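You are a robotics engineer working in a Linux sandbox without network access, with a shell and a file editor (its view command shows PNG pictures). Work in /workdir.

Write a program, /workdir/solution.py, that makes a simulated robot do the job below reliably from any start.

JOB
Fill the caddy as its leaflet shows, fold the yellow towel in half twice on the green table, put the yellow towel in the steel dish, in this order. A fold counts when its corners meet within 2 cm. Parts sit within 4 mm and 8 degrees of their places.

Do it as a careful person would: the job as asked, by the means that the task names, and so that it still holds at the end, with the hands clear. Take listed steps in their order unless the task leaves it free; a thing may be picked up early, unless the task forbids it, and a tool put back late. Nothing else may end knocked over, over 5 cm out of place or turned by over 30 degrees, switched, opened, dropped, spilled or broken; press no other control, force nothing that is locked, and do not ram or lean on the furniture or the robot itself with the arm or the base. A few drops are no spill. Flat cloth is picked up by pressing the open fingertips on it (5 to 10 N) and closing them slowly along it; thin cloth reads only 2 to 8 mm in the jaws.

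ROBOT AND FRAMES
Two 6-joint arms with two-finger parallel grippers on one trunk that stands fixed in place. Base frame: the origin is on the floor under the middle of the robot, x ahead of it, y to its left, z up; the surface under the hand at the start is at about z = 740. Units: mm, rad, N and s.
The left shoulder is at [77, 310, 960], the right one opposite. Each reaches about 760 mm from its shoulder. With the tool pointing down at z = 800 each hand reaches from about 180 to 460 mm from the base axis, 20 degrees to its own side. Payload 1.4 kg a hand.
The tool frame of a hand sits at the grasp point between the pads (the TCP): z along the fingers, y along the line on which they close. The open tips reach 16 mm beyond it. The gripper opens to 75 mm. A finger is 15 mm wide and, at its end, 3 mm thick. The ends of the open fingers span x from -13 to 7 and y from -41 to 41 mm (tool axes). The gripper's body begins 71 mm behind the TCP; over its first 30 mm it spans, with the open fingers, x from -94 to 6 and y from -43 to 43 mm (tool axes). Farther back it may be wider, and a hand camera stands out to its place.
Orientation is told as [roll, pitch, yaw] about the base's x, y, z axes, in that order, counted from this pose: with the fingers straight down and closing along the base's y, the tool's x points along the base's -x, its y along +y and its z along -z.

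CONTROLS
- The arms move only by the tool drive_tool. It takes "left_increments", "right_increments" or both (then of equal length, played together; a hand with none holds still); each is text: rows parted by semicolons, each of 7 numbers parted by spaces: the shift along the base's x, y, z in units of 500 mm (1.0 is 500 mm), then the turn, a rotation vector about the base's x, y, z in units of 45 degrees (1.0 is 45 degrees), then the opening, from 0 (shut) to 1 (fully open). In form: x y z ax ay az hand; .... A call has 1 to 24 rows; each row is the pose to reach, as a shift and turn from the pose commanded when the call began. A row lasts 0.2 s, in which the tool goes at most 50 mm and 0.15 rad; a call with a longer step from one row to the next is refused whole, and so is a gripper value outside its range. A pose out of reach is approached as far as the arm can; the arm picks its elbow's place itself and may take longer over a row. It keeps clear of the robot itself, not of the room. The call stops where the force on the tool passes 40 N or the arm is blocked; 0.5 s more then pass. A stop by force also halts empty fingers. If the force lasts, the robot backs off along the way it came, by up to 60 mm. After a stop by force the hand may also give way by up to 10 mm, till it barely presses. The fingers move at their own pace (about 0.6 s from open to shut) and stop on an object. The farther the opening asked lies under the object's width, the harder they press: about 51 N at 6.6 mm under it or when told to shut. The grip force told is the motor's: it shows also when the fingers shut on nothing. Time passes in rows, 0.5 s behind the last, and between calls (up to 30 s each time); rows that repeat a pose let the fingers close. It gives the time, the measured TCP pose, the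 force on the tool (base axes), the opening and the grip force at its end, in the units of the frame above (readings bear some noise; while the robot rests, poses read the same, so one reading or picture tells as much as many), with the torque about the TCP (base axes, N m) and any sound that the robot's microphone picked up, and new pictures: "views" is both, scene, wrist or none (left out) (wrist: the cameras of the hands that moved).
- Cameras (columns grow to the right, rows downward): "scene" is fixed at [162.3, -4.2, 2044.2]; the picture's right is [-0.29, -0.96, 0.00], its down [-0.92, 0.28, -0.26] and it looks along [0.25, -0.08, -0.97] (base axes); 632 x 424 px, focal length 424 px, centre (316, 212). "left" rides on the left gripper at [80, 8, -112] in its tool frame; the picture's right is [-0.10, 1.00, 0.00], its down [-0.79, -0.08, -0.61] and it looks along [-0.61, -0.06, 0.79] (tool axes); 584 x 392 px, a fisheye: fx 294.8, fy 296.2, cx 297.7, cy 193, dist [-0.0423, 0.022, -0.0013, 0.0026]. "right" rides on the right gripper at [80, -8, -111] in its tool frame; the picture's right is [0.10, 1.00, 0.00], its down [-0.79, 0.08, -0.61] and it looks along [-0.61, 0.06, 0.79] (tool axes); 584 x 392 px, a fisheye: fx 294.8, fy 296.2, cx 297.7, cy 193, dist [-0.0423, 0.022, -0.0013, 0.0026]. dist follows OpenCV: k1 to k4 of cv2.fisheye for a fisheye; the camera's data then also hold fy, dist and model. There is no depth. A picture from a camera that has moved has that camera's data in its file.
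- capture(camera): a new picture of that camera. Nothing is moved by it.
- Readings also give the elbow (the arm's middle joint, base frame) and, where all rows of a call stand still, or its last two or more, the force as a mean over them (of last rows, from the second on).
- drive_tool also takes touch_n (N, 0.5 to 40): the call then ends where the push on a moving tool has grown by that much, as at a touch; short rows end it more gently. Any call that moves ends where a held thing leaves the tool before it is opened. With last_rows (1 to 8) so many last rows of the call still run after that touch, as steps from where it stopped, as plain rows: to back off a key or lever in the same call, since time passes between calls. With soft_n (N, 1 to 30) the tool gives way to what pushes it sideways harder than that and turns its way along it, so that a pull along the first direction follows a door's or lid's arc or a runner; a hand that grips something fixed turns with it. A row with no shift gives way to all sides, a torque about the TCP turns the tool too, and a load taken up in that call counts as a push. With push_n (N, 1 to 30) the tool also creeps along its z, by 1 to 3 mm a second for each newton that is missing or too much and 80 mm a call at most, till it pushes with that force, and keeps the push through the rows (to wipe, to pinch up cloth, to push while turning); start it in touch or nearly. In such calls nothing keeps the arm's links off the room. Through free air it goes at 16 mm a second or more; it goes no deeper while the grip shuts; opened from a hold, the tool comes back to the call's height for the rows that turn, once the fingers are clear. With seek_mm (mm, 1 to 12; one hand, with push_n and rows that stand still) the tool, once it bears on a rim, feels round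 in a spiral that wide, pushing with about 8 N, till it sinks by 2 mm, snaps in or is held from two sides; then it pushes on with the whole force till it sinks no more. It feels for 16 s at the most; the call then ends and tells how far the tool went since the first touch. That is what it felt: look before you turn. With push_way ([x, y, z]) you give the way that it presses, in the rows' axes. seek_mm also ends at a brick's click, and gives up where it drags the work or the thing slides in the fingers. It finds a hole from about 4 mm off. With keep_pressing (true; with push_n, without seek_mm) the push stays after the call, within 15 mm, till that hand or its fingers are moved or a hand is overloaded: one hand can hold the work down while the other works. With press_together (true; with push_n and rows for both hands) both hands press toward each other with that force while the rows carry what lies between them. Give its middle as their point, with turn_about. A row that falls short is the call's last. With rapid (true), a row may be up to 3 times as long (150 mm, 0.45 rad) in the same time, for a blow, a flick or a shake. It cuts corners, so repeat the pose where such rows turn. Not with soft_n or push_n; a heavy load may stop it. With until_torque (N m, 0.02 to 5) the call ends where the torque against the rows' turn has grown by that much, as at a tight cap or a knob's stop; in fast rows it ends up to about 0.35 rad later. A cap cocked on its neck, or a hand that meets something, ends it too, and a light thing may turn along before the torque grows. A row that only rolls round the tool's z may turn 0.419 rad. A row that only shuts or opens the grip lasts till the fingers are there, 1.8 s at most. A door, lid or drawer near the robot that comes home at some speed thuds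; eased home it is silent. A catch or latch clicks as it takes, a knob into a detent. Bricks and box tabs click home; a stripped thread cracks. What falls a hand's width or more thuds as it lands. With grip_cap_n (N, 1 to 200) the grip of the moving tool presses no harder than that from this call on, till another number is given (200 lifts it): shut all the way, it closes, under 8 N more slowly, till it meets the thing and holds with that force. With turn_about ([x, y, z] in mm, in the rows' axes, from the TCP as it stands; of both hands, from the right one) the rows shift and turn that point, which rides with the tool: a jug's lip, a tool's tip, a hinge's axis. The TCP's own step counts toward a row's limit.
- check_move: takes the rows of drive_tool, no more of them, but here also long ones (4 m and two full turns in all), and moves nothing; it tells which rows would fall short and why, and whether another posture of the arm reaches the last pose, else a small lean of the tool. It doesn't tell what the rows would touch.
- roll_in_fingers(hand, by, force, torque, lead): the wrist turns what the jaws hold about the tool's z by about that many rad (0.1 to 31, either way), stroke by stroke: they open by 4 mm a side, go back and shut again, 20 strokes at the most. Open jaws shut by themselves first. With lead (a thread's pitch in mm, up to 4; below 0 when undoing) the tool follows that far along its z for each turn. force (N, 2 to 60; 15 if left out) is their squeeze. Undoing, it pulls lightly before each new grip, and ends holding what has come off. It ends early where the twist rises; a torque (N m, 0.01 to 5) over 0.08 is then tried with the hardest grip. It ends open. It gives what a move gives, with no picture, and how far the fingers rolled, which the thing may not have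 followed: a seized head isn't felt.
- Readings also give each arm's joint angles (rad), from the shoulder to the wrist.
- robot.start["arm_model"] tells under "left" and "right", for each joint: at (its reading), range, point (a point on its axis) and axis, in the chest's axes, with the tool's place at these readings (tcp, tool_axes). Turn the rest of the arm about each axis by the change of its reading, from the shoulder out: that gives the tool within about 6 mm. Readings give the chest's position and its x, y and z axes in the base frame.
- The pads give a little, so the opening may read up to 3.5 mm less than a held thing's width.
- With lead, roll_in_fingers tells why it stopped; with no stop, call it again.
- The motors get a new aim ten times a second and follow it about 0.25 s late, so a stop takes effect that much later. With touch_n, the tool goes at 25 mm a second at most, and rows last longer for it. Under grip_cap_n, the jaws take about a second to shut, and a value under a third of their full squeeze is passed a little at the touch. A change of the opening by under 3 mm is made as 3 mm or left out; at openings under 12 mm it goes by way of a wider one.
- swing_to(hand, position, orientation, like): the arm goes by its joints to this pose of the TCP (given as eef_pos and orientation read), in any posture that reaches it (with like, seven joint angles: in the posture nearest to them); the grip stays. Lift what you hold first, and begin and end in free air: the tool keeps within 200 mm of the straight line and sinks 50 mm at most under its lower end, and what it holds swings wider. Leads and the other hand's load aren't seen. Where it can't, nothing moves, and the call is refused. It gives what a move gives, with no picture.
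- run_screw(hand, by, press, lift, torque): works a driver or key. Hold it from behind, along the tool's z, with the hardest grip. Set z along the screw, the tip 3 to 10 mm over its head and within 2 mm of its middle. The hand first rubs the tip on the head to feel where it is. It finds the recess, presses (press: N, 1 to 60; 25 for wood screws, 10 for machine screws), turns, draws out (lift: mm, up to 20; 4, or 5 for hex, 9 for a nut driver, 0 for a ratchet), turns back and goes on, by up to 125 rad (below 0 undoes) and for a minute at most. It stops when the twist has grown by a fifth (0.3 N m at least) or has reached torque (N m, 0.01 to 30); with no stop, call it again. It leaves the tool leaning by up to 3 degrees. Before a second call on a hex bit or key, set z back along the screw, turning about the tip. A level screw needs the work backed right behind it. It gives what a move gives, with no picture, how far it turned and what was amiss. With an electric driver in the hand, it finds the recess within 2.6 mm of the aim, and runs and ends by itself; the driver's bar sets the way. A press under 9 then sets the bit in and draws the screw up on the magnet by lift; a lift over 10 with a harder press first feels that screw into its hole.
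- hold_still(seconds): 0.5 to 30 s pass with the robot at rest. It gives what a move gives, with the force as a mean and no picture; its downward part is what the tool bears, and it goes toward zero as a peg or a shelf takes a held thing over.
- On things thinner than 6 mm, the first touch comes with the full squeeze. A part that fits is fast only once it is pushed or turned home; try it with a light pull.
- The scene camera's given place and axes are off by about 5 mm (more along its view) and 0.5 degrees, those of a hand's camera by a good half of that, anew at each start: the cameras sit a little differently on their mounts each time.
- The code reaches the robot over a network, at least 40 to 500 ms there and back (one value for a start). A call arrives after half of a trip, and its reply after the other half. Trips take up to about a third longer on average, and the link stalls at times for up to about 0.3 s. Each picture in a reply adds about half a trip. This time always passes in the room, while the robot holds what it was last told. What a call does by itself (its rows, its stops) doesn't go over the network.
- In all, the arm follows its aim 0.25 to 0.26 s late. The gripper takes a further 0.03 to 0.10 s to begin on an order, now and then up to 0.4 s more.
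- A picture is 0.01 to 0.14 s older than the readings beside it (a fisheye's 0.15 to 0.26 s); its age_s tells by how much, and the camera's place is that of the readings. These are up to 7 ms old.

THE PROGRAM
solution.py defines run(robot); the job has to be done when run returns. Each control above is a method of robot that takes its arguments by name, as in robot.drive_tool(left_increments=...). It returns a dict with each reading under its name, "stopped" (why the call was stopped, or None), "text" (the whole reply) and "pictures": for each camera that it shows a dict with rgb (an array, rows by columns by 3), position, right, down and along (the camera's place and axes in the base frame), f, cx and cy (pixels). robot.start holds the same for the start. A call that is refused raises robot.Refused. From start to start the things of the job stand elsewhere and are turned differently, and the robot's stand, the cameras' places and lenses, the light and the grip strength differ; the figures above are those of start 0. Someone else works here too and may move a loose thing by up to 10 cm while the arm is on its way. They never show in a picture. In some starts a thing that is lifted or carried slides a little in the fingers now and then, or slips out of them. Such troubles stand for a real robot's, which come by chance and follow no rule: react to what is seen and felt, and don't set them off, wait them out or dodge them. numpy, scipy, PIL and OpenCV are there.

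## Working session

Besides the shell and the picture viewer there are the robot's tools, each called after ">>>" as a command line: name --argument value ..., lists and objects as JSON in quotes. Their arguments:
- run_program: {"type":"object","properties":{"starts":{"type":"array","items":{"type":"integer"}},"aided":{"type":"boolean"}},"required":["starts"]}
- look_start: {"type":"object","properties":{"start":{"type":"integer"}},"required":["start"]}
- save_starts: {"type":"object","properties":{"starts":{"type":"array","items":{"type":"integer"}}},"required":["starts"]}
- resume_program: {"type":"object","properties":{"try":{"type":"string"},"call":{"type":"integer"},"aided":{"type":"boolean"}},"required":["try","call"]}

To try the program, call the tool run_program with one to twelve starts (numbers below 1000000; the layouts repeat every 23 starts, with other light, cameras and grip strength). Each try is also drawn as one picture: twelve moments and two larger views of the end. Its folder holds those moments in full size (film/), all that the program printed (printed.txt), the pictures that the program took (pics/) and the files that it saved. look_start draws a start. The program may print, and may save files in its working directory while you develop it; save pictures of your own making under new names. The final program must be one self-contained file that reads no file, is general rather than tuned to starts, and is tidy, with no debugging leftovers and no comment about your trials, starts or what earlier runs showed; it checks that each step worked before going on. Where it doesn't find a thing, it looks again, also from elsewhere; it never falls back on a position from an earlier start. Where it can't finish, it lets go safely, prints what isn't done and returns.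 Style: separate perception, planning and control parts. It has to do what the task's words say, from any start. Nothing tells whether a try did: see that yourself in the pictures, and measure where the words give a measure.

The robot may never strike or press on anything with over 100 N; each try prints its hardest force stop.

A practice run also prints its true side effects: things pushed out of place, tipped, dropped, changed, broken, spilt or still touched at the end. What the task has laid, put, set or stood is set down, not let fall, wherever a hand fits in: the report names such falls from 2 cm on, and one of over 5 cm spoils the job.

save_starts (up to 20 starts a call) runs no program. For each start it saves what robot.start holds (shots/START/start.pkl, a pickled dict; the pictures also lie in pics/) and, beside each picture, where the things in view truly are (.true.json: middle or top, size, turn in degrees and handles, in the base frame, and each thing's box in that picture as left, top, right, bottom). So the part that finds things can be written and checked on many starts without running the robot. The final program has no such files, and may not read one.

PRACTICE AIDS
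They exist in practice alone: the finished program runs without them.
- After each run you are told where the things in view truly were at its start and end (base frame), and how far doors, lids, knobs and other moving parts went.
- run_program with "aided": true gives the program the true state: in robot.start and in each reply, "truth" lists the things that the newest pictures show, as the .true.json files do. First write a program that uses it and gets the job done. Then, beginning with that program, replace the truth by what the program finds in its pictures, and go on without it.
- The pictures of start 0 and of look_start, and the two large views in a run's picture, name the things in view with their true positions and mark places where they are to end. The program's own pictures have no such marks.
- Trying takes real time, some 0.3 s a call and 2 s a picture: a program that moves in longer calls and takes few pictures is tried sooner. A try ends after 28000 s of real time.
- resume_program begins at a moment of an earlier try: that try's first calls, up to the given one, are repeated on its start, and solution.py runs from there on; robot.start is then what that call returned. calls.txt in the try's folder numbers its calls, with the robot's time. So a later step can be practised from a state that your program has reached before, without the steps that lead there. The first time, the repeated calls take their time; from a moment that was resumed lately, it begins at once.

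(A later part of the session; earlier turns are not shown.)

```bash
cd /workdir && wc -l src/*.py w/*.py
```

```text
   218 src/a_geom.py
   502 src/b_calib.py
   351 src/c_things.py
   134 src/d_scene.py
   137 src/d_towel.py
    36 src/dev.py
   171 src/e_space.py
   149 src/e_transfer.py
   136 src/f_rig.py
   103 src/g_moves.py
   288 src/h_caddy.py
    46 src/m0.py
   101 src/x0.py
    20 w/b1.py
    28 w/b2.py
    11 w/b3.py
    11 w/ev.py
    15 w/f1.py
    78 w/fitlib.py
    41 w/kin0.py
     9 w/lay.py
    19 w/lay2.py
    12 w/mont.py
    26 w/off.py
    31 w/off2.py
    14 w/p1.py
    18 w/p2.py
    10 w/p3.py
    24 w/p4.py
    13 w/p5.py
     8 w/p6.py
    26 w/p7.py
    18 w/p8.py
    12 w/pics.py
    23 w/s1.py
    52 w/s2.py
     8 w/sol_caddy.py
    18 w/t1.py
    57 w/t10.py
    13 w/t11.py
    15 w/t2.py
    30 w/t3.py
    16 w/t4.py
    55 w/t5.py
    21 w/t6.py
    17 w/t7.py
    23 w/t8.py
    20 w/t9.py
     8 w/tops.py
     8 w/truth.py
  3200 total
```

```bash
cd /workdir && cat src/h_caddy.py
```

```text
from g_moves import *  # build: drop

# ======================================================================================
# Control: filling the caddy
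# ======================================================================================
HOVER = 12.0


def tilt_of(pose):
    return math.acos(min(1.0, pose.R[2, 2]))


def rocked(hand, pivot, heights, angles):
    """Poses that lift the hand by these heights while it rocks round a point by these angles.

    The rocking keeps every joint sliding, so that friction does not hold the hand off its line.
    """
    about = Pose(pivot, np.eye(3))
    return [Pose(pivot + height * UP, rot(angle * heading(1.3 * k))) @ about.inverse() @ hand
            for k, (height, angle) in enumerate(zip(heights, angles))]


class CaddyWork:
    """Puts the parts into the caddy one by one, watching each from the pick to its seat."""

    def __init__(self, operator):
        self.operator, self.rig, self.scene, self.space = operator, operator.rig, operator.scene, operator.space
        self.planner = TransferPlanner(self.space)

    def foot(self, side):
        return (self.rig.hand(side) @ self.operator.loads[side].grip).p

    def holds(self, side, name):
        return abs(self.rig.arms[side].width - grip_width(name) + 2.0) < (9.0 if name == "brush" else 5.0)

    def locate(self, name):
        """Look for a part that is not where it was: round its last place first, then all over the table."""
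        scene, last = self.scene, self.scene.things.get(name)
        if last is not None:
            points = last.pose.p + Grid((-90.0, -90.0), (90.0, 90.0), 90.0).points(0.0).reshape(-1, 3)
            views = []
            for side in sorted(SIDES, key=lambda side: np.linalg.norm(self.rig.kinematics[side].base - last.pose.p)):
                try:
                    self.operator.park(other(side))
                    views.append(self.operator.view(side, points, (260.0, 330.0)))
                except Trouble:
                    continue
                if scene.find_part(name, views, scene.free_feet(views, last.pose.p, 170.0)):
                    return
        for shift in ((0.0, 0.0, 0.0), (-25.0, 45.0, 25.0)):
            self.operator.survey(shift)
            if name not in scene.lost:
                return
        raise Trouble(f"the {name} cannot be found")

    def pick(self, side, name, stop):
        rig, scene, planned = self.rig, self.scene, self.scene.things[name]
        self.operator.park(other(side))
        self.operator.go(side, stop.above, stop.opening)
        view = self.operator.look(side)
        part, share = fit_part([view], scene.things[name], on_level(4.0, 1.0, 0.005), scene.hidden(name, "towel"))
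        note('sight', name, share, part.pose.p, planned.pose.p, view.shows_caddy)
        if share < 0.4:
            scene.lost.add(name)
            raise Trouble(f"the {name} is not where it was")
        scene.things[name] = part
        above, goal = (view.slack @ pose.shifted(part.pose.p - planned.pose.p) for pose in (stop.above, stop.pose))
        if np.linalg.norm(part.pose.p - planned.pose.p) > 8.0 or scene.lost or self.space.clearance(
                side, view.slack.inverse() @ goal, stop.opening, ignore=(name, "towel", "bowl", "arm")) < 0.5:
            raise Trouble(f"things have been moved near the {name}")
        if np.linalg.norm((above.p - rig.hand(side).p)[:2]) > 3.0:
            rig.move(side, above)
        steps = straight(above, goal, 14.0)
        rig.play(side, steps[:-1] + rocked(goal, goal.p, np.linspace(4.0, 0.0, 7), np.linspace(0.03, 0.0, 7)))
        miss = goal.twist_to(rig.hand(side))[:3]
        if np.linalg.norm(miss) > 5.0:
            scene.lost.add(name)
            raise Trouble(f"the fingers have not got round the {name}")
        rig.drive({}, {side: [grip_width(name) + 3.0, grip_width(name) - 3.0, 0.0, 0.0]})
        note('gripped', name, rig.arms[side].width, miss)
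        if not self.holds(side, name):
            rig.grip({side: stop.opening}, 2)
            scene.lost.add(name)
            raise Trouble(f"the fingers have missed the {name}")
        grip = rig.hand(side).inverse() @ view.slack @ scene.things.pop(name).pose
        self.operator.loads[side] = Load(name, grip.shifted((0.0, -grip.to_world(GRIPS[name][1] * UP)[1], 0.0)))
        self.measure_grip(side, self.operator.look(side), 0.3)

    def measure_grip(self, side, view, slide=0.6):
        """Measure how the part sits in the fingers, in which it may have slid."""
        load = self.operator.loads[side]
        part = load.solid(view.tool)
        lever = np.eye(6)
        lever[:3, 3:] = -skew(part.pose.p - view.tool.to_world((0.0, 0.0, 8.0)))
        axes = np.kron(np.eye(2), np.column_stack([np.cross(view.tool.R[:, 1], UP), view.tool.R[:, 1], UP]))
        fits = []
        for scale, handicap in ((1.0, 0.0), (3.0, 0.06), (8.0, 0.1)):
            spread = np.diag(np.square([1.2 * scale, 0.8, slide * scale, 0.008, 0.018 * scale, 1e-4]))
            fitted, share = fit_part([view], part, lever @ axes @ spread @ axes.T @ lever.T, hidden_by([]),
                                     (3.0 * scale, 1.5 * scale + 2.0, 3.0, 2.0))
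            note('  grip', scale, share, axes.T @ part.pose.twist_to(fitted.pose) * [1, 1, 1, 57, 57, 57], view.shows_caddy)
            fits.append((share - handicap, fitted))
            if share > 0.8 and scale == 1.0:
                break
        share, fitted = max(fits, key=lambda fit: fit[0])
        if share > 0.3:
            load.grip = view.tool.inverse() @ fitted.pose

    def upright(self, side, foot):
        """The hand's pose, turned as it is now, that holds its part upright with the foot at this point."""
        grip = self.operator.loads[side].grip
        part = self.rig.hand(side) @ grip
        return Pose(foot, rot(np.cross(part.R[:, 2], UP)) @ part.R) @ grip.inverse()

    def check_load(self, side):
        """Make sure that the part is still in the fingers."""
        load = self.operator.loads[side]
        if not self.holds(side, load.name):
            self.scene.things[load.name] = Solid.standing(load.shape, self.foot(side))
            self.scene.lost.add(load.name)
            self.operator.loads[side] = None
            raise Trouble(f"the {load.name} has slipped out of the fingers")

    def enter(self, side, name, mouth, depth, offset):
        """Lower the part by sight through the mouth of its seat and `depth` farther; tells whether it went in."""
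        rig = self.rig
        view = self.operator.look(side, expect_caddy=True)
        self.check_load(side)
        self.measure_grip(side, view)
        middle = view.slack.to_world(at_height(self.scene.seat(name).p, mouth)) + offset
        note('hover', name, self.foot(side) - middle, view.shows_caddy)
        if not view.shows_caddy:
            self.scene.lost.add("caddy")
        if not view.shows_caddy or np.linalg.norm((self.foot(side) - middle)[:2]) > 14.0:
            raise Trouble(f"the {name} is not over its seat")
        goal = self.upright(side, middle)
        heights = [HOVER - 2.0, 7.0, *np.linspace(5.0, -3.0, 14), -4.5, -6.0, -min(depth, 7.0) - 1.0]
        rig.play(side, rocked(goal, middle, heights, [0.02, *np.linspace(0.045, 0.0, 16), 0.0, 0.0]))
        self.scene.calibration.loosen_caddy(1.0)
        sunk = middle[2] - self.foot(side)[2]
        note('enter', name, self.foot(side) - middle, rig.arms[side].force)
        if depth > 7.0 and sunk > 3.0:
            heights = np.linspace(-8.0, -depth - (name != "soap"), 4 + int(depth / 8))
            rig.play(side, rocked(goal, middle, [*heights, heights[-1]], np.linspace(0.02, 0.0, len(heights) + 1)))
            sunk = middle[2] - self.foot(side)[2]
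            note('down', name, self.foot(side) - middle, rig.arms[side].force)
        if sunk > depth - (2.5 if depth < 7.0 else 5.0):
            return True
        rig.play(side, rocked(goal, middle, np.linspace(-sunk, HOVER, 7), np.linspace(0.02, 0.0, 7)))
        return False

    def release(self, side, stop, place):
        """Open the fingers with the arm at ease, go up, and see that the part is at its place."""
        rig, scene, name = self.rig, self.scene, self.operator.loads[side].name
        hand = rig.hand(side)
        rig.play(side, [hand] * 3, [stop.opening])
        self.operator.loads[side] = None
        scene.things[name] = Solid(SHAPES[name], place)
        above = hand.shifted(stop.above.p - stop.pose.p)
        rig.play(side, straight(hand, above, 12.0) + [above])
        return self.operator.look(side)

    def check_seat(self, name, view):
        """Whether the view shows the part in its seat; if not, the scene takes it as loose."""
        scene, seated = self.scene, Solid(SHAPES[name], self.scene.seat(name))
        hidden = scene.hidden(name, "towel", *(("bowl",) if name == "lid" else ()))
        tight = fit_part([view], seated, on_level(1.0, 1.0, 0.02), hidden, (4.0, 2.5, 2.0))
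        loose = fit_part([view], seated, on_level(5.0, 8.0, 0.1), hidden, (16.0, 8.0, 4.0, 2.5, 2.0))
        part, share = loose if loose[1] > tight[1] + 0.15 else tight
        middles = [solid.pose.to_world(solid.shape.height / 2 * UP) for solid in (part, seated)]
        note('seated', name, tight[1], loose[1], middles[0] - middles[1], tilt_of(part.pose) * 57, view.shows_caddy)
        if share > 0.35 and np.linalg.norm(middles[0] - middles[1]) < 3.5 and tilt_of(part.pose) < 0.1:
            return True
        del scene.seated[name]
        scene.things[name] = part
        if share <= 0.35:
            scene.lost.add(name)
        return False

    def put(self, side, name):
        scene, load = self.scene, self.operator.loads[side]
        stop = self.planner.place(side, name, load.grip)
        if stop is None:
            self.set_down(side, name)
            raise Trouble(f"the {name} has to be taken anew")
        seat = scene.seat(name).p[2] + stop.shortfall
        mouth = CADDY_TOP if SEATS[name][0] == name else scene.seat("bowl").p[2] + SHAPES["bowl"].height
        lift = 25.0 if self.foot(side)[2] < CADDY_TOP + 5.0 else 0.0
        note('place', name, stop.shortfall, stop.opening, stop.merit)
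        try:
            self.operator.go(side, stop.pose.shifted((mouth + HOVER - seat) * UP), lift=lift)
        finally:
            self.check_load(side)
        offsets = [np.zeros(3)] * 2 + [1.8 * heading(k * math.pi / 2) for k in (0, 2, 1, 3)]
        if not any(self.enter(side, name, mouth, mouth - seat, offset) for offset in offsets):
            self.set_down(side, name)
            raise Trouble(f"the {name} does not go into its seat")
        scene.seated[name] = seat_in_caddy(name)
        if not self.check_seat(name, self.release(side, stop, scene.seat(name))):
            raise Trouble(f"the {name} does not sit in its seat")

    def set_down(self, side, name):
        """Stand the part on a free spot of the table."""
        load = self.operator.loads[side]
        stop = self.planner.set_down(side, name, load.grip)
        if stop is None:
            raise Trouble(f"there is no place for the {name}")
        self.operator.go(side, stop.pose.shifted(HOVER * UP), lift=20.0 if self.foot(side)[2] < CADDY_TOP else 0.0)
        self.check_load(side)
        view = self.operator.look(side)
        self.measure_grip(side, view)
        spot = view.slack.to_world((stop.pose @ load.grip).p)
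        spot[2] = view.slack.to_world(at_height(spot, TABLE_Z))[2]
        goal = self.upright(side, spot)
        self.rig.play(side, rocked(goal, spot, np.linspace(HOVER - 3.0, -2.0, 8), np.linspace(0.02, 0.0, 8)))
        self.release(side, stop, Pose(at_height(self.foot(side), TABLE_Z), np.eye(3)))

    def pull_caddy(self, side, hand, shift):
        """Take the empty caddy by the wall at its end and slide it along the table."""
        rig, calibration = self.rig, self.scene.calibration
        planned = calibration.caddy
        self.operator.park(other(side))
        self.operator.go(side, hand.shifted(30.0 * UP), 42.0)
        view = self.operator.look(side, expect_caddy=True)
        hand = view.slack @ calibration.caddy @ planned.inverse() @ hand
        if np.linalg.norm((hand.p - rig.hand(side).p)[:2]) > 12.0:
            raise Trouble("the caddy has been moved")
        rig.play(side, rocked(hand, hand.p, np.linspace(26.0, 0.0, 9), np.linspace(0.03, 0.0, 9)))
        rig.grip({side: 0.0}, 4)
        start = rig.hand(side).p
        note('pull', shift, rig.arms[side].width, hand.twist_to(rig.hand(side))[:3])
        if 14.0 < rig.arms[side].width < 27.0:
            rig.move(side, hand.shifted(shift + 1.5 * UP), step=6.0, rest=2)
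            calibration.state[calibration.CADDY][:2] += (rig.hand(side).p - start)[:2]
        calibration.loosen_caddy(6.0)
        rig.play(side, [rig.hand(side)] * 3, [42.0])
        self.operator.rise(side, 50.0)
        self.operator.look(side, expect_caddy=True)
        note('pulled', calibration.state[calibration.CADDY])

    def make_room(self):
        """Slide the caddy out from under the robot's plate, if its holes lie too near that."""
        for _ in range(3):
            pull = self.planner.caddy_pull()
            if pull is None:
                return
            try:
                self.pull_caddy(*pull)
            except Trouble as trouble:
                print(f"Trying again: {trouble}.")

    def find_lost(self):
        if "caddy" in self.scene.lost:
            self.scene.lost.discard("caddy")
            side = next((side for side in SIDES if self.operator.loads[side]), "left")
            points = self.scene.calibration.caddy.to_world([(x, y, 0.0) for x in (-130, 0, 130) for y in (-80, 80)])
            self.operator.view(side, points, (300.0, 350.0), expect_caddy=True)
        while self.scene.lost and not any(self.operator.loads.values()):
            self.locate(min(self.scene.lost))

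    def install(self, name):
        """Bring the part into its seat; tells whether that worked."""
        failed = []
        for _ in range(7):
            side = next((side for side in SIDES if self.operator.loads[side]), None)
            try:
                self.find_lost()
                if side is None:
                    transfer = self.planner.transfer(name, failed)
                    if transfer is None:
                        self.scene.lost.add(name)
                        raise Trouble(f"no hand can take the {name}")
                    side = transfer.side
                    note('==', name, side, round(math.degrees(math.acos(-transfer.pick.pose.R[2, 2]))), self.rig.reply['t'])
                    self.pick(side, name, transfer.pick)
                self.put(side, name)
                return True
            except Trouble as trouble:
                note('TROUBLE', trouble)
                print(f"Trying again: {trouble}.")
                if side is not None:
                    failed.append(side)
                    self.operator.rise(side, 40.0)
        return False

    def fill(self):
        self.make_room()
        return all(self.install(name) for name in SEATS)
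```

```bash
cd /workdir && cat src/a_geom.py src/f_rig.py src/g_moves.py
```

```text
import functools
import itertools
import math

import cv2
import numpy as np
from scipy import ndimage, optimize
from scipy.spatial import distance
from scipy.spatial.transform import Rotation

# ======================================================================================
# Geometry
# ======================================================================================
SIDES = ("left", "right")
UP = np.array([0.0, 0.0, 1.0])
FINGERS_DOWN = np.diag([-1.0, 1.0, -1.0])


def unit(v):
    v = np.asarray(v, float)
    return v / max(np.linalg.norm(v), 1e-12)


def wrap(angle):
    return (angle + math.pi) % (2 * math.pi) - math.pi


def skew(v):
    return np.array([[0.0, -v[2], v[1]], [v[2], 0.0, -v[0]], [-v[1], v[0], 0.0]])


def rot(vector):
    """Rotation matrix of a rotation vector."""
    angle = math.sqrt(vector[0] ** 2 + vector[1] ** 2 + vector[2] ** 2)
    if angle < 1e-12:
        return np.eye(3)
    k = skew(np.asarray(vector, float) / angle)
    return np.eye(3) + math.sin(angle) * k + (1 - math.cos(angle)) * (k @ k)


def rotvec(matrix):
    return cv2.Rodrigues(np.ascontiguousarray(matrix))[0].ravel()


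def rot_z(angle):
    return rot((0.0, 0.0, angle))


def heading(angle):
    return np.array([math.cos(angle), math.sin(angle), 0.0])


def bearing(v):
    return math.atan2(v[1], v[0])


def at_height(point, z):
    return np.array([point[0], point[1], z], float)


def hand_axes(yaw, tilt=0.0, lean=0.0):
    """Tool axes: fingers down, camera looking along `yaw`, tips tilted that way and leant to its left."""
    return rot_z(yaw) @ rot((lean, 0.0, 0.0)) @ rot((0.0, -tilt, 0.0)) @ FINGERS_DOWN


class Pose:
    """A rigid placement: position p (mm) and axes R (as columns)."""

    def __init__(self, p, R):
        self.p = np.array(p, float)
        self.R = np.array(R, float)

    def __matmul__(self, other):
        return Pose(self.p + self.R @ other.p, self.R @ other.R)

    def inverse(self):
        return Pose(-self.R.T @ self.p, self.R.T)

    def to_world(self, points):
        return np.asarray(points, float) @ self.R.T + self.p

    def to_local(self, points):
        return (np.asarray(points, float) - self.p) @ self.R

    def shifted(self, shift):
        return Pose(self.p + np.asarray(shift, float), self.R)

    def nudged(self, twist):
        """Shifted by twist[:3] and turned about its own origin by twist[3:], both in world axes."""
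        return Pose(self.p + twist[:3], rot(twist[3:6]) @ self.R)

    def twist_to(self, other):
        return np.concatenate([other.p - self.p, rotvec(other.R @ self.R.T)])

    def toward(self, other, share):
        return self.nudged(self.twist_to(other) * share)


class Kinematics:
    """Forward and inverse kinematics of one arm, built from the robot's own arm model."""

    MOVING = (0, 1, 3, 4, 5, 6)
    SQUARE = np.array([0.0, 0.0, math.pi / 2, math.pi / 2, math.pi / 2, 0.0])

    def __init__(self, model, chest):
        pick = list(self.MOVING)
        self.limits = np.array(model["range"], float)[pick]
        self.zero = np.array(model["at"], float)[pick]
        self.axes = np.array([unit(a) for a in np.array(model["axis"], float)[pick]])
        self.points = np.array(model["point"], float)[pick] + chest
        self.tool = Pose(np.array(model["tcp"]) + chest,
                         Rotation.from_matrix(np.array(model["tool_axes"]).T).as_matrix())
        self.tool, self.points, self.axes = self.chain(self.SQUARE)
        self.axes = np.round(self.axes)
        self.tool.R = FINGERS_DOWN.copy()
        self.zero = self.SQUARE
        self.base = self.points[0]
        self.upper = (self.points[2] - self.points[1])[[0, 2]]
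        self.fore = (self.points[3] - self.points[2])[[0, 2]]
        self.drop = self.points[3][2] - self.points[4][2]
        self.wrist_in_tool = self.tool.to_local(at_height(self.points[5], self.points[4][2]))

    def chain(self, q):
        """The tool's pose, with a point on each joint's axis and that axis."""
        R, p = np.eye(3), np.zeros(3)
        points, axes = [], []
        for axis, point, turn in zip(self.axes, self.points, np.asarray(q) - self.zero):
            points.append(R @ point + p)
            axes.append(R @ axis)
            step = rot(axis * turn)
            p = p + R @ (point - step @ point)
            R = R @ step
        return Pose(R @ self.tool.p + p, R @ self.tool.R), np.array(points), np.array(axes)

    def forward(self, q):
        return self.chain(q)[0]

    def inverse(self, pose):
        """Elbow-up joint angles and their least margin to any limit (negative: out of reach)."""
        wrist = pose.to_world(self.wrist_in_tool)
        azimuth = bearing(wrist - self.base)
        R = rot_z(-azimuth) @ pose.R
        z = R[:, 2]
        side = math.asin(min(1.0, max(-1.0, z[1])))
        pitch = math.atan2(-z[0], -z[2])
        rest = (rot((0.0, pitch, 0.0)) @ rot((side, 0.0, 0.0))).T @ R @ FINGERS_DOWN.T
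        roll = math.atan2(rest[1, 0], rest[0, 0])
        out = math.hypot(*(wrist - self.base)[:2]) - (self.points[1][0] - self.base[0])
        u = out + self.drop * math.sin(pitch)
        v = wrist[2] - self.points[1][2] + self.drop * math.cos(pitch)
        a, b, c = math.hypot(*self.upper), math.hypot(*self.fore), math.hypot(u, v)
        stretch = (a + b - 6.0 - c) / 60.0
        c = min(max(c, abs(a - b) + 1.0), a + b - 1e-6)
        inner = math.acos((a * a + c * c - b * b) / (2 * a * c))
        bend = math.pi - math.acos((a * a + b * b - c * c) / (2 * a * b))
        shoulder = math.atan2(u, v) - inner - math.atan2(*self.upper)
        elbow = bend - (math.atan2(*self.fore) - math.atan2(*self.upper))
        q = self.SQUARE + np.array([azimuth * self.axes[0][2], shoulder, elbow, pitch - shoulder - elbow,
                                    side * self.axes[4][0], roll * self.axes[5][2]])
        return q, min(stretch, float(np.min(q - self.limits[:, 0])), float(np.min(self.limits[:, 1] - q)))

    def margin(self, pose):
        return self.inverse(pose)[1]

    def azimuth(self, point):
        return bearing(np.asarray(point)[:2] - self.base[:2])


class Camera:
    """A pinhole or fisheye camera; the axes of its pose are the picture's right, down and along."""

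    def __init__(self, picture, pose=None):
        self.picture = picture
        axes = np.array([picture["right"], picture["down"], picture["along"]], float).T
        self.pose = pose or Pose(picture["position"], Rotation.from_matrix(axes).as_matrix())
        self.focal = np.array([picture["f"], picture.get("fy", picture["f"])], float)
        self.centre = np.array([picture["cx"], picture["cy"]], float)
        self.dist = np.array(picture["dist"], float) if picture.get("model") == "fisheye" else None
        self.height, self.width = picture["rgb"].shape[:2]

    def at(self, pose):
        return Camera(self.picture, pose)

    def _bend(self, theta):
        t2, k = theta * theta, self.dist
        return theta * (1 + t2 * (k[0] + t2 * (k[1] + t2 * (k[2] + t2 * k[3]))))

    def project_local(self, local):
        if self.dist is None:
            return local[..., :2] / np.maximum(local[..., 2:], 1e-6) * self.focal + self.centre
        across = np.maximum(np.hypot(local[..., 0], local[..., 1]), 1e-9)
        scale = self._bend(np.minimum(np.arctan2(across, local[..., 2]), 1.6)) / across
        return local[..., :2] * scale[..., None] * self.focal + self.centre

    def project(self, points):
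        return self.project_local(self.pose.to_local(points))

    def local_rays(self, pixels):
        flat = (np.asarray(pixels, float) - self.centre) / self.focal
        size = np.maximum(np.linalg.norm(flat, axis=-1), 1e-9)
        if self.dist is None:
            theta = np.arctan(size)
        else:
            table = np.linspace(0.0, 1.6, 800)
            theta = np.interp(size, self._bend(table), table)
        return np.concatenate([flat * (np.sin(theta) / size)[..., None], np.cos(theta)[..., None]], axis=-1)

    def rays(self, pixels):
        return self.local_rays(pixels) @ self.pose.R.T

    def on_plane(self, pixels, z):
        rays = self.rays(pixels)
        reach = (z - self.pose.p[2]) / np.minimum(rays[..., 2], -1e-3)
        return self.pose.p + rays * reach[..., None]


def note(*a):  # build: drop
    import dev; dev.note(*a)  # build: drop
from e_transfer import *  # build: drop

# ======================================================================================
# Control: the arms, moved in true poses
# ======================================================================================
MOST_ROWS = 24
JOINT_STIFFNESS = 1000.0 * np.array([80.0, 80.0, 80.0, 10.0, 10.0, 10.0])


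class Arm:
    """One arm's latest readings and the pose that it was last told to take."""

    def __init__(self, side, start):
        self.side = side
        self.kinematics = Kinematics(start["arm_model"][side], np.array(start["chest position"], float))
        self.take(start)
        self.aim, self.opening = self.read, FULL_OPENING
        self.nominal_mount = self.read.inverse() @ Camera(start["pictures"][side]).pose

    def take(self, reply):
        def reading(name):
            return np.array(reply[f"{self.side}_{name}"], float)

        turn = Rotation.from_euler("xyz", reading("orientation")).as_matrix()
        self.read = Pose(reading("eef_pos"), turn @ FINGERS_DOWN)
        self.q = reading("joint angles")[list(Kinematics.MOVING)]
        self.force = reading("mean force" if f"{self.side}_mean force" in reply else "wrist_force")
        self.width = float(reading("grip_width"))

    def give(self, pose, force, point):
        """How far the command must lie beyond `pose` for the hand to exert `force` at `point`."""
        q = self.kinematics.inverse(pose)[0]
        tool, points, axes = self.kinematics.chain(q)
        torques = np.cross(axes, point - points) @ force
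        return tool.twist_to(self.kinematics.forward(q + torques / JOINT_STIFFNESS))


class Rig:
    """Drives the robot: turns true poses into rows, follows the commands and takes pictures."""

    def __init__(self, robot):
        self.robot = robot
        self.arms = {side: Arm(side, robot.start) for side in SIDES}
        self.kinematics = {side: arm.kinematics for side, arm in self.arms.items()}
        self.calibration = Calibration(self.kinematics)
        self.reply = robot.start
        for side, arm in self.arms.items():
            view = View(side, robot.start["pictures"][side], arm.read, arm.q, arm.width)
            self.calibration.mounts[side] = measure_mount([view], arm.nominal_mount)

    def hand(self, side):
        """Where the hand truly is."""
        return self.calibration.true_tool(side, self.arms[side].read, self.arms[side].q)

    def drive(self, paths, openings=None, **options):
        """Play commanded poses (and openings in mm) row by row; tells whether all rows ran."""
        openings = openings or {}
        count = max(len(rows) for rows in (*paths.values(), *openings.values()))
        for first in range(0, count, MOST_ROWS):
            arguments = {}
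            for side in {*paths, *openings}:
                arm = self.arms[side]
                path, widths = paths.get(side, [arm.aim]), openings.get(side, [arm.opening])
                rows = []
                for k in range(first, min(count, first + MOST_ROWS)):
                    pose, width = path[min(k, len(path) - 1)], widths[min(k, len(widths) - 1)]
                    twist = arm.aim.twist_to(pose)
                    numbers = [*twist[:3] / 500, *twist[3:] / (math.pi / 4), np.clip(width / FULL_OPENING, 0, 1)]
                    rows.append(" ".join(f"{number:.5f}" for number in numbers))
                arguments[f"{side}_increments"] = "; ".join(rows)
                arm.aim, arm.opening = pose, width
            self.take(self.robot.drive_tool(views="none", **arguments, **options))
            cut_short = self.reply["stopped"] is not None or "out of reach" in self.reply["text"]
            if cut_short:
                for side in paths:
                    self.arms[side].aim = self.arms[side].read
            if cut_short:
                return False
        return True

    def take(self, reply):
        self.reply = reply
        for arm in self.arms.values():
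            arm.take(reply)

    def follow(self, ways, step=45.0, turn=0.13, rest=1, openings=None, **options):
        """Move the hands through true poses on straight lines; all hands pass their n-th pose together."""
        paths = {side: [] for side in ways}
        for k in range(max(len(way) for way in ways.values())):
            legs = {}
            for side, way in ways.items():
                start = paths[side][-1] if paths[side] else self.arms[side].aim
                legs[side] = (start, self.calibration.reading_for(side, way[min(k, len(way) - 1)]))
            count = max(len(straight(start, end, step, turn)) for start, end in legs.values())
            for side, (start, end) in legs.items():
                paths[side] += [start.toward(end, (n + 1) / count) for n in range(count)]
        return self.drive({side: path + path[-1:] * rest for side, path in paths.items()}, openings, **options)

    def move(self, side, *way, opening=None, **options):
        return self.follow({side: way}, openings=None if opening is None else {side: [opening]}, **options)

    def play(self, side, poses, openings=None):
        """Move the hand through true poses, one a row."""
        path = [self.calibration.reading_for(side, pose) for pose in poses]
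        return self.drive({side: straight(self.arms[side].aim, path[0]) + path[1:]}, openings and {side: openings})

    def nudge(self, twists, step=20.0, rest=1, **options):
        """Shift the commands by these twists, whatever they were."""
        paths = {side: straight(self.arms[side].aim, self.arms[side].aim.nudged(twist), step, 0.1)
                 for side, twist in twists.items()}
        return self.drive({side: path + path[-1:] * rest for side, path in paths.items()}, **options)

    def settle(self, goals, tolerance=0.6, rounds=3):
        """Correct the commands until the hands rest at these true poses."""
        for _ in range(rounds):
            misses = {side: self.hand(side).twist_to(goal) for side, goal in goals.items()}
            misses = {side: miss for side, miss in misses.items()
                      if max(np.linalg.norm(miss[:3]), 60 * np.linalg.norm(miss[3:])) > tolerance}
            if not misses or not self.nudge(misses):
                break

    def grip(self, openings, rows=4, **options):
        """Bring the fingers to these openings (mm) evenly over so many rows."""
        ramps = {side: list(np.linspace(self.arms[side].opening, width, rows + 1)[1:])
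                 for side, width in openings.items()}
        return self.drive({}, ramps, **options)

    def picture(self, side):
        """A new view from the resting hand, placed by the arm's model."""
        arm = self.arms[side]
        picture = self.robot.capture(camera=side)["pictures"][side]
        read = Camera(picture).pose @ arm.nominal_mount.inverse()
        view = View(side, picture, read, arm.kinematics.inverse(read)[0], arm.width)
        view.mask_hand(self.calibration.mounts[side])
        self.calibration.place(view)
        return view
from f_rig import *  # build: drop

# Hand poses (x, y, z, yaw, tilt) from which the cameras together see all of the table that the arms reach.
STATIONS = {"left": [(280, 230, 960, -0.15, -0.05), (400, 130, 1000, -0.35, 0.15), (450, 170, 1010, -0.15, 0.45),
                     (460, 400, 1010, 0.1, 0.35), (330, 450, 970, 0.3, 0.05)],
            "right": [(280, -570, 970, -0.6, 0.05), (400, -520, 1010, -0.3, 0.3), (460, -300, 1010, 0.0, 0.45),
                      (410, -130, 1000, 0.2, 0.2), (260, -110, 960, 0.6, 0.0)]}


class Trouble(Exception):
    """A step did not go as planned; whoever asked for it may look again and retry."""


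class Load:
    """A part in a hand, at `grip` in the tool frame."""

    def __init__(self, name, grip):
        self.name, self.shape, self.grip = name, SHAPES[name], grip

    def balls(self):
        balls = self.shape.balls()
        return np.column_stack([self.grip.to_world(balls[:, :3]), balls[:, 3]])

    def solid(self, hand):
        return Solid(self.shape, hand @ self.grip)


class Operator:
    """Planned moves and looks, shared by the steps of the job."""

    def __init__(self, robot):
        self.rig = Rig(robot)
        self.calibration = self.rig.calibration
        self.scene = Scene(self.calibration)
        self.space = Space(self.scene)
        self.loads = {side: None for side in SIDES}

    def note_arms(self):
        for side in SIDES:
            self.space.note_arm(side, self.rig.hand(side), self.rig.arms[side].opening)

    def go(self, side, goal, opening=None, ignore=(), lift=0.0):
        """Take the hand to a true pose through free air, after lifting it straight up by `lift`."""
        self.note_arms()
        width, load = max(self.rig.arms[side].width, opening or 0.0), self.loads[side]
        start = self.rig.hand(side).shifted(lift * UP)
        way = self.space.route(side, start, goal, width, load and load.balls(), ignore)
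        if way is None:
            raise Trouble(f"the {side} hand has no free way")
        first = straight(self.rig.hand(side), start, 20.0) + [start] if lift else []
        if not self.rig.move(side, *first, *way, opening=opening, step=49.5, turn=0.148):
            raise Trouble(f"the {side} hand was stopped on its way")
        if np.linalg.norm(self.rig.hand(side).p - goal.p) > 12.0:
            raise Trouble(f"the {side} hand has not arrived")

    def rise(self, side, height):
        """Lift the hand by up to this much, as straight as its reach allows."""
        hand = self.rig.hand(side)
        for rise in np.arange(height, 0.0, -10.0):
            goal = self.space.lifted(side, hand, hand.p[2] + rise)
            if goal is not None and np.linalg.norm((goal.p - hand.p)[:2]) < 0.4 * rise:
                self.rig.move(side, goal, step=20.0)
                return

    def rest_pose(self, side):
        sign = 1.0 if side == "left" else -1.0
        return Pose((260.0, sign * 520.0, 960.0), hand_axes(sign * 0.8, 0.1))

    def park(self, side):
        if np.linalg.norm(self.rig.hand(side).p - self.rest_pose(side).p) > 30.0:
            self.go(side, self.rest_pose(side))

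    def look(self, side, expect_caddy=False):
        """A view from the hand, placed exactly; the scene learns from it."""
        view = self.rig.picture(side)
        held = [load.solid(self.rig.hand(hand)) for hand, load in self.loads.items() if load]
        view.shows_caddy = self.scene.align(view, held)
        if view.shows_caddy is False and expect_caddy:
            view.shows_caddy = self.scene.find_caddy([view], held)
        self.scene.check_parts(view, held)
        return view

    def view(self, side, points, heights, avoid=(), expect_caddy=False):
        """Move the open hand to where its camera shows the points, and look."""
        self.note_arms()
        pose = self.space.viewpoint(side, np.atleast_2d(points), heights, self.rig.hand(side), avoid)
        if pose is None:
            raise Trouble(f"the {side} hand has no place to look from")
        self.go(side, pose, None if self.loads[side] else FULL_OPENING)
        return self.look(side, expect_caddy)

    def survey(self, shift=(0.0, 0.0, 0.0)):
        """Look over the whole table with both hands, and find everything anew."""
        views = []
        for side in SIDES if self.scene.things else ():
            self.park(side)
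        for stations in zip(*STATIONS.values()):
            goals = {side: Pose(np.add(station[:3], shift), hand_axes(*station[3:]))
                     for side, station in zip(STATIONS, stations)}
            ways = {side: self.space.sweep(side, self.rig.hand(side), goal) for side, goal in goals.items()}
            self.rig.follow(ways, 49.5, 0.148, rest=2, openings={side: [FULL_OPENING] for side in SIDES})
            views += [self.rig.picture(side) for side in SIDES]
        self.scene.take_in(views, [load.name for load in self.loads.values() if load])
```

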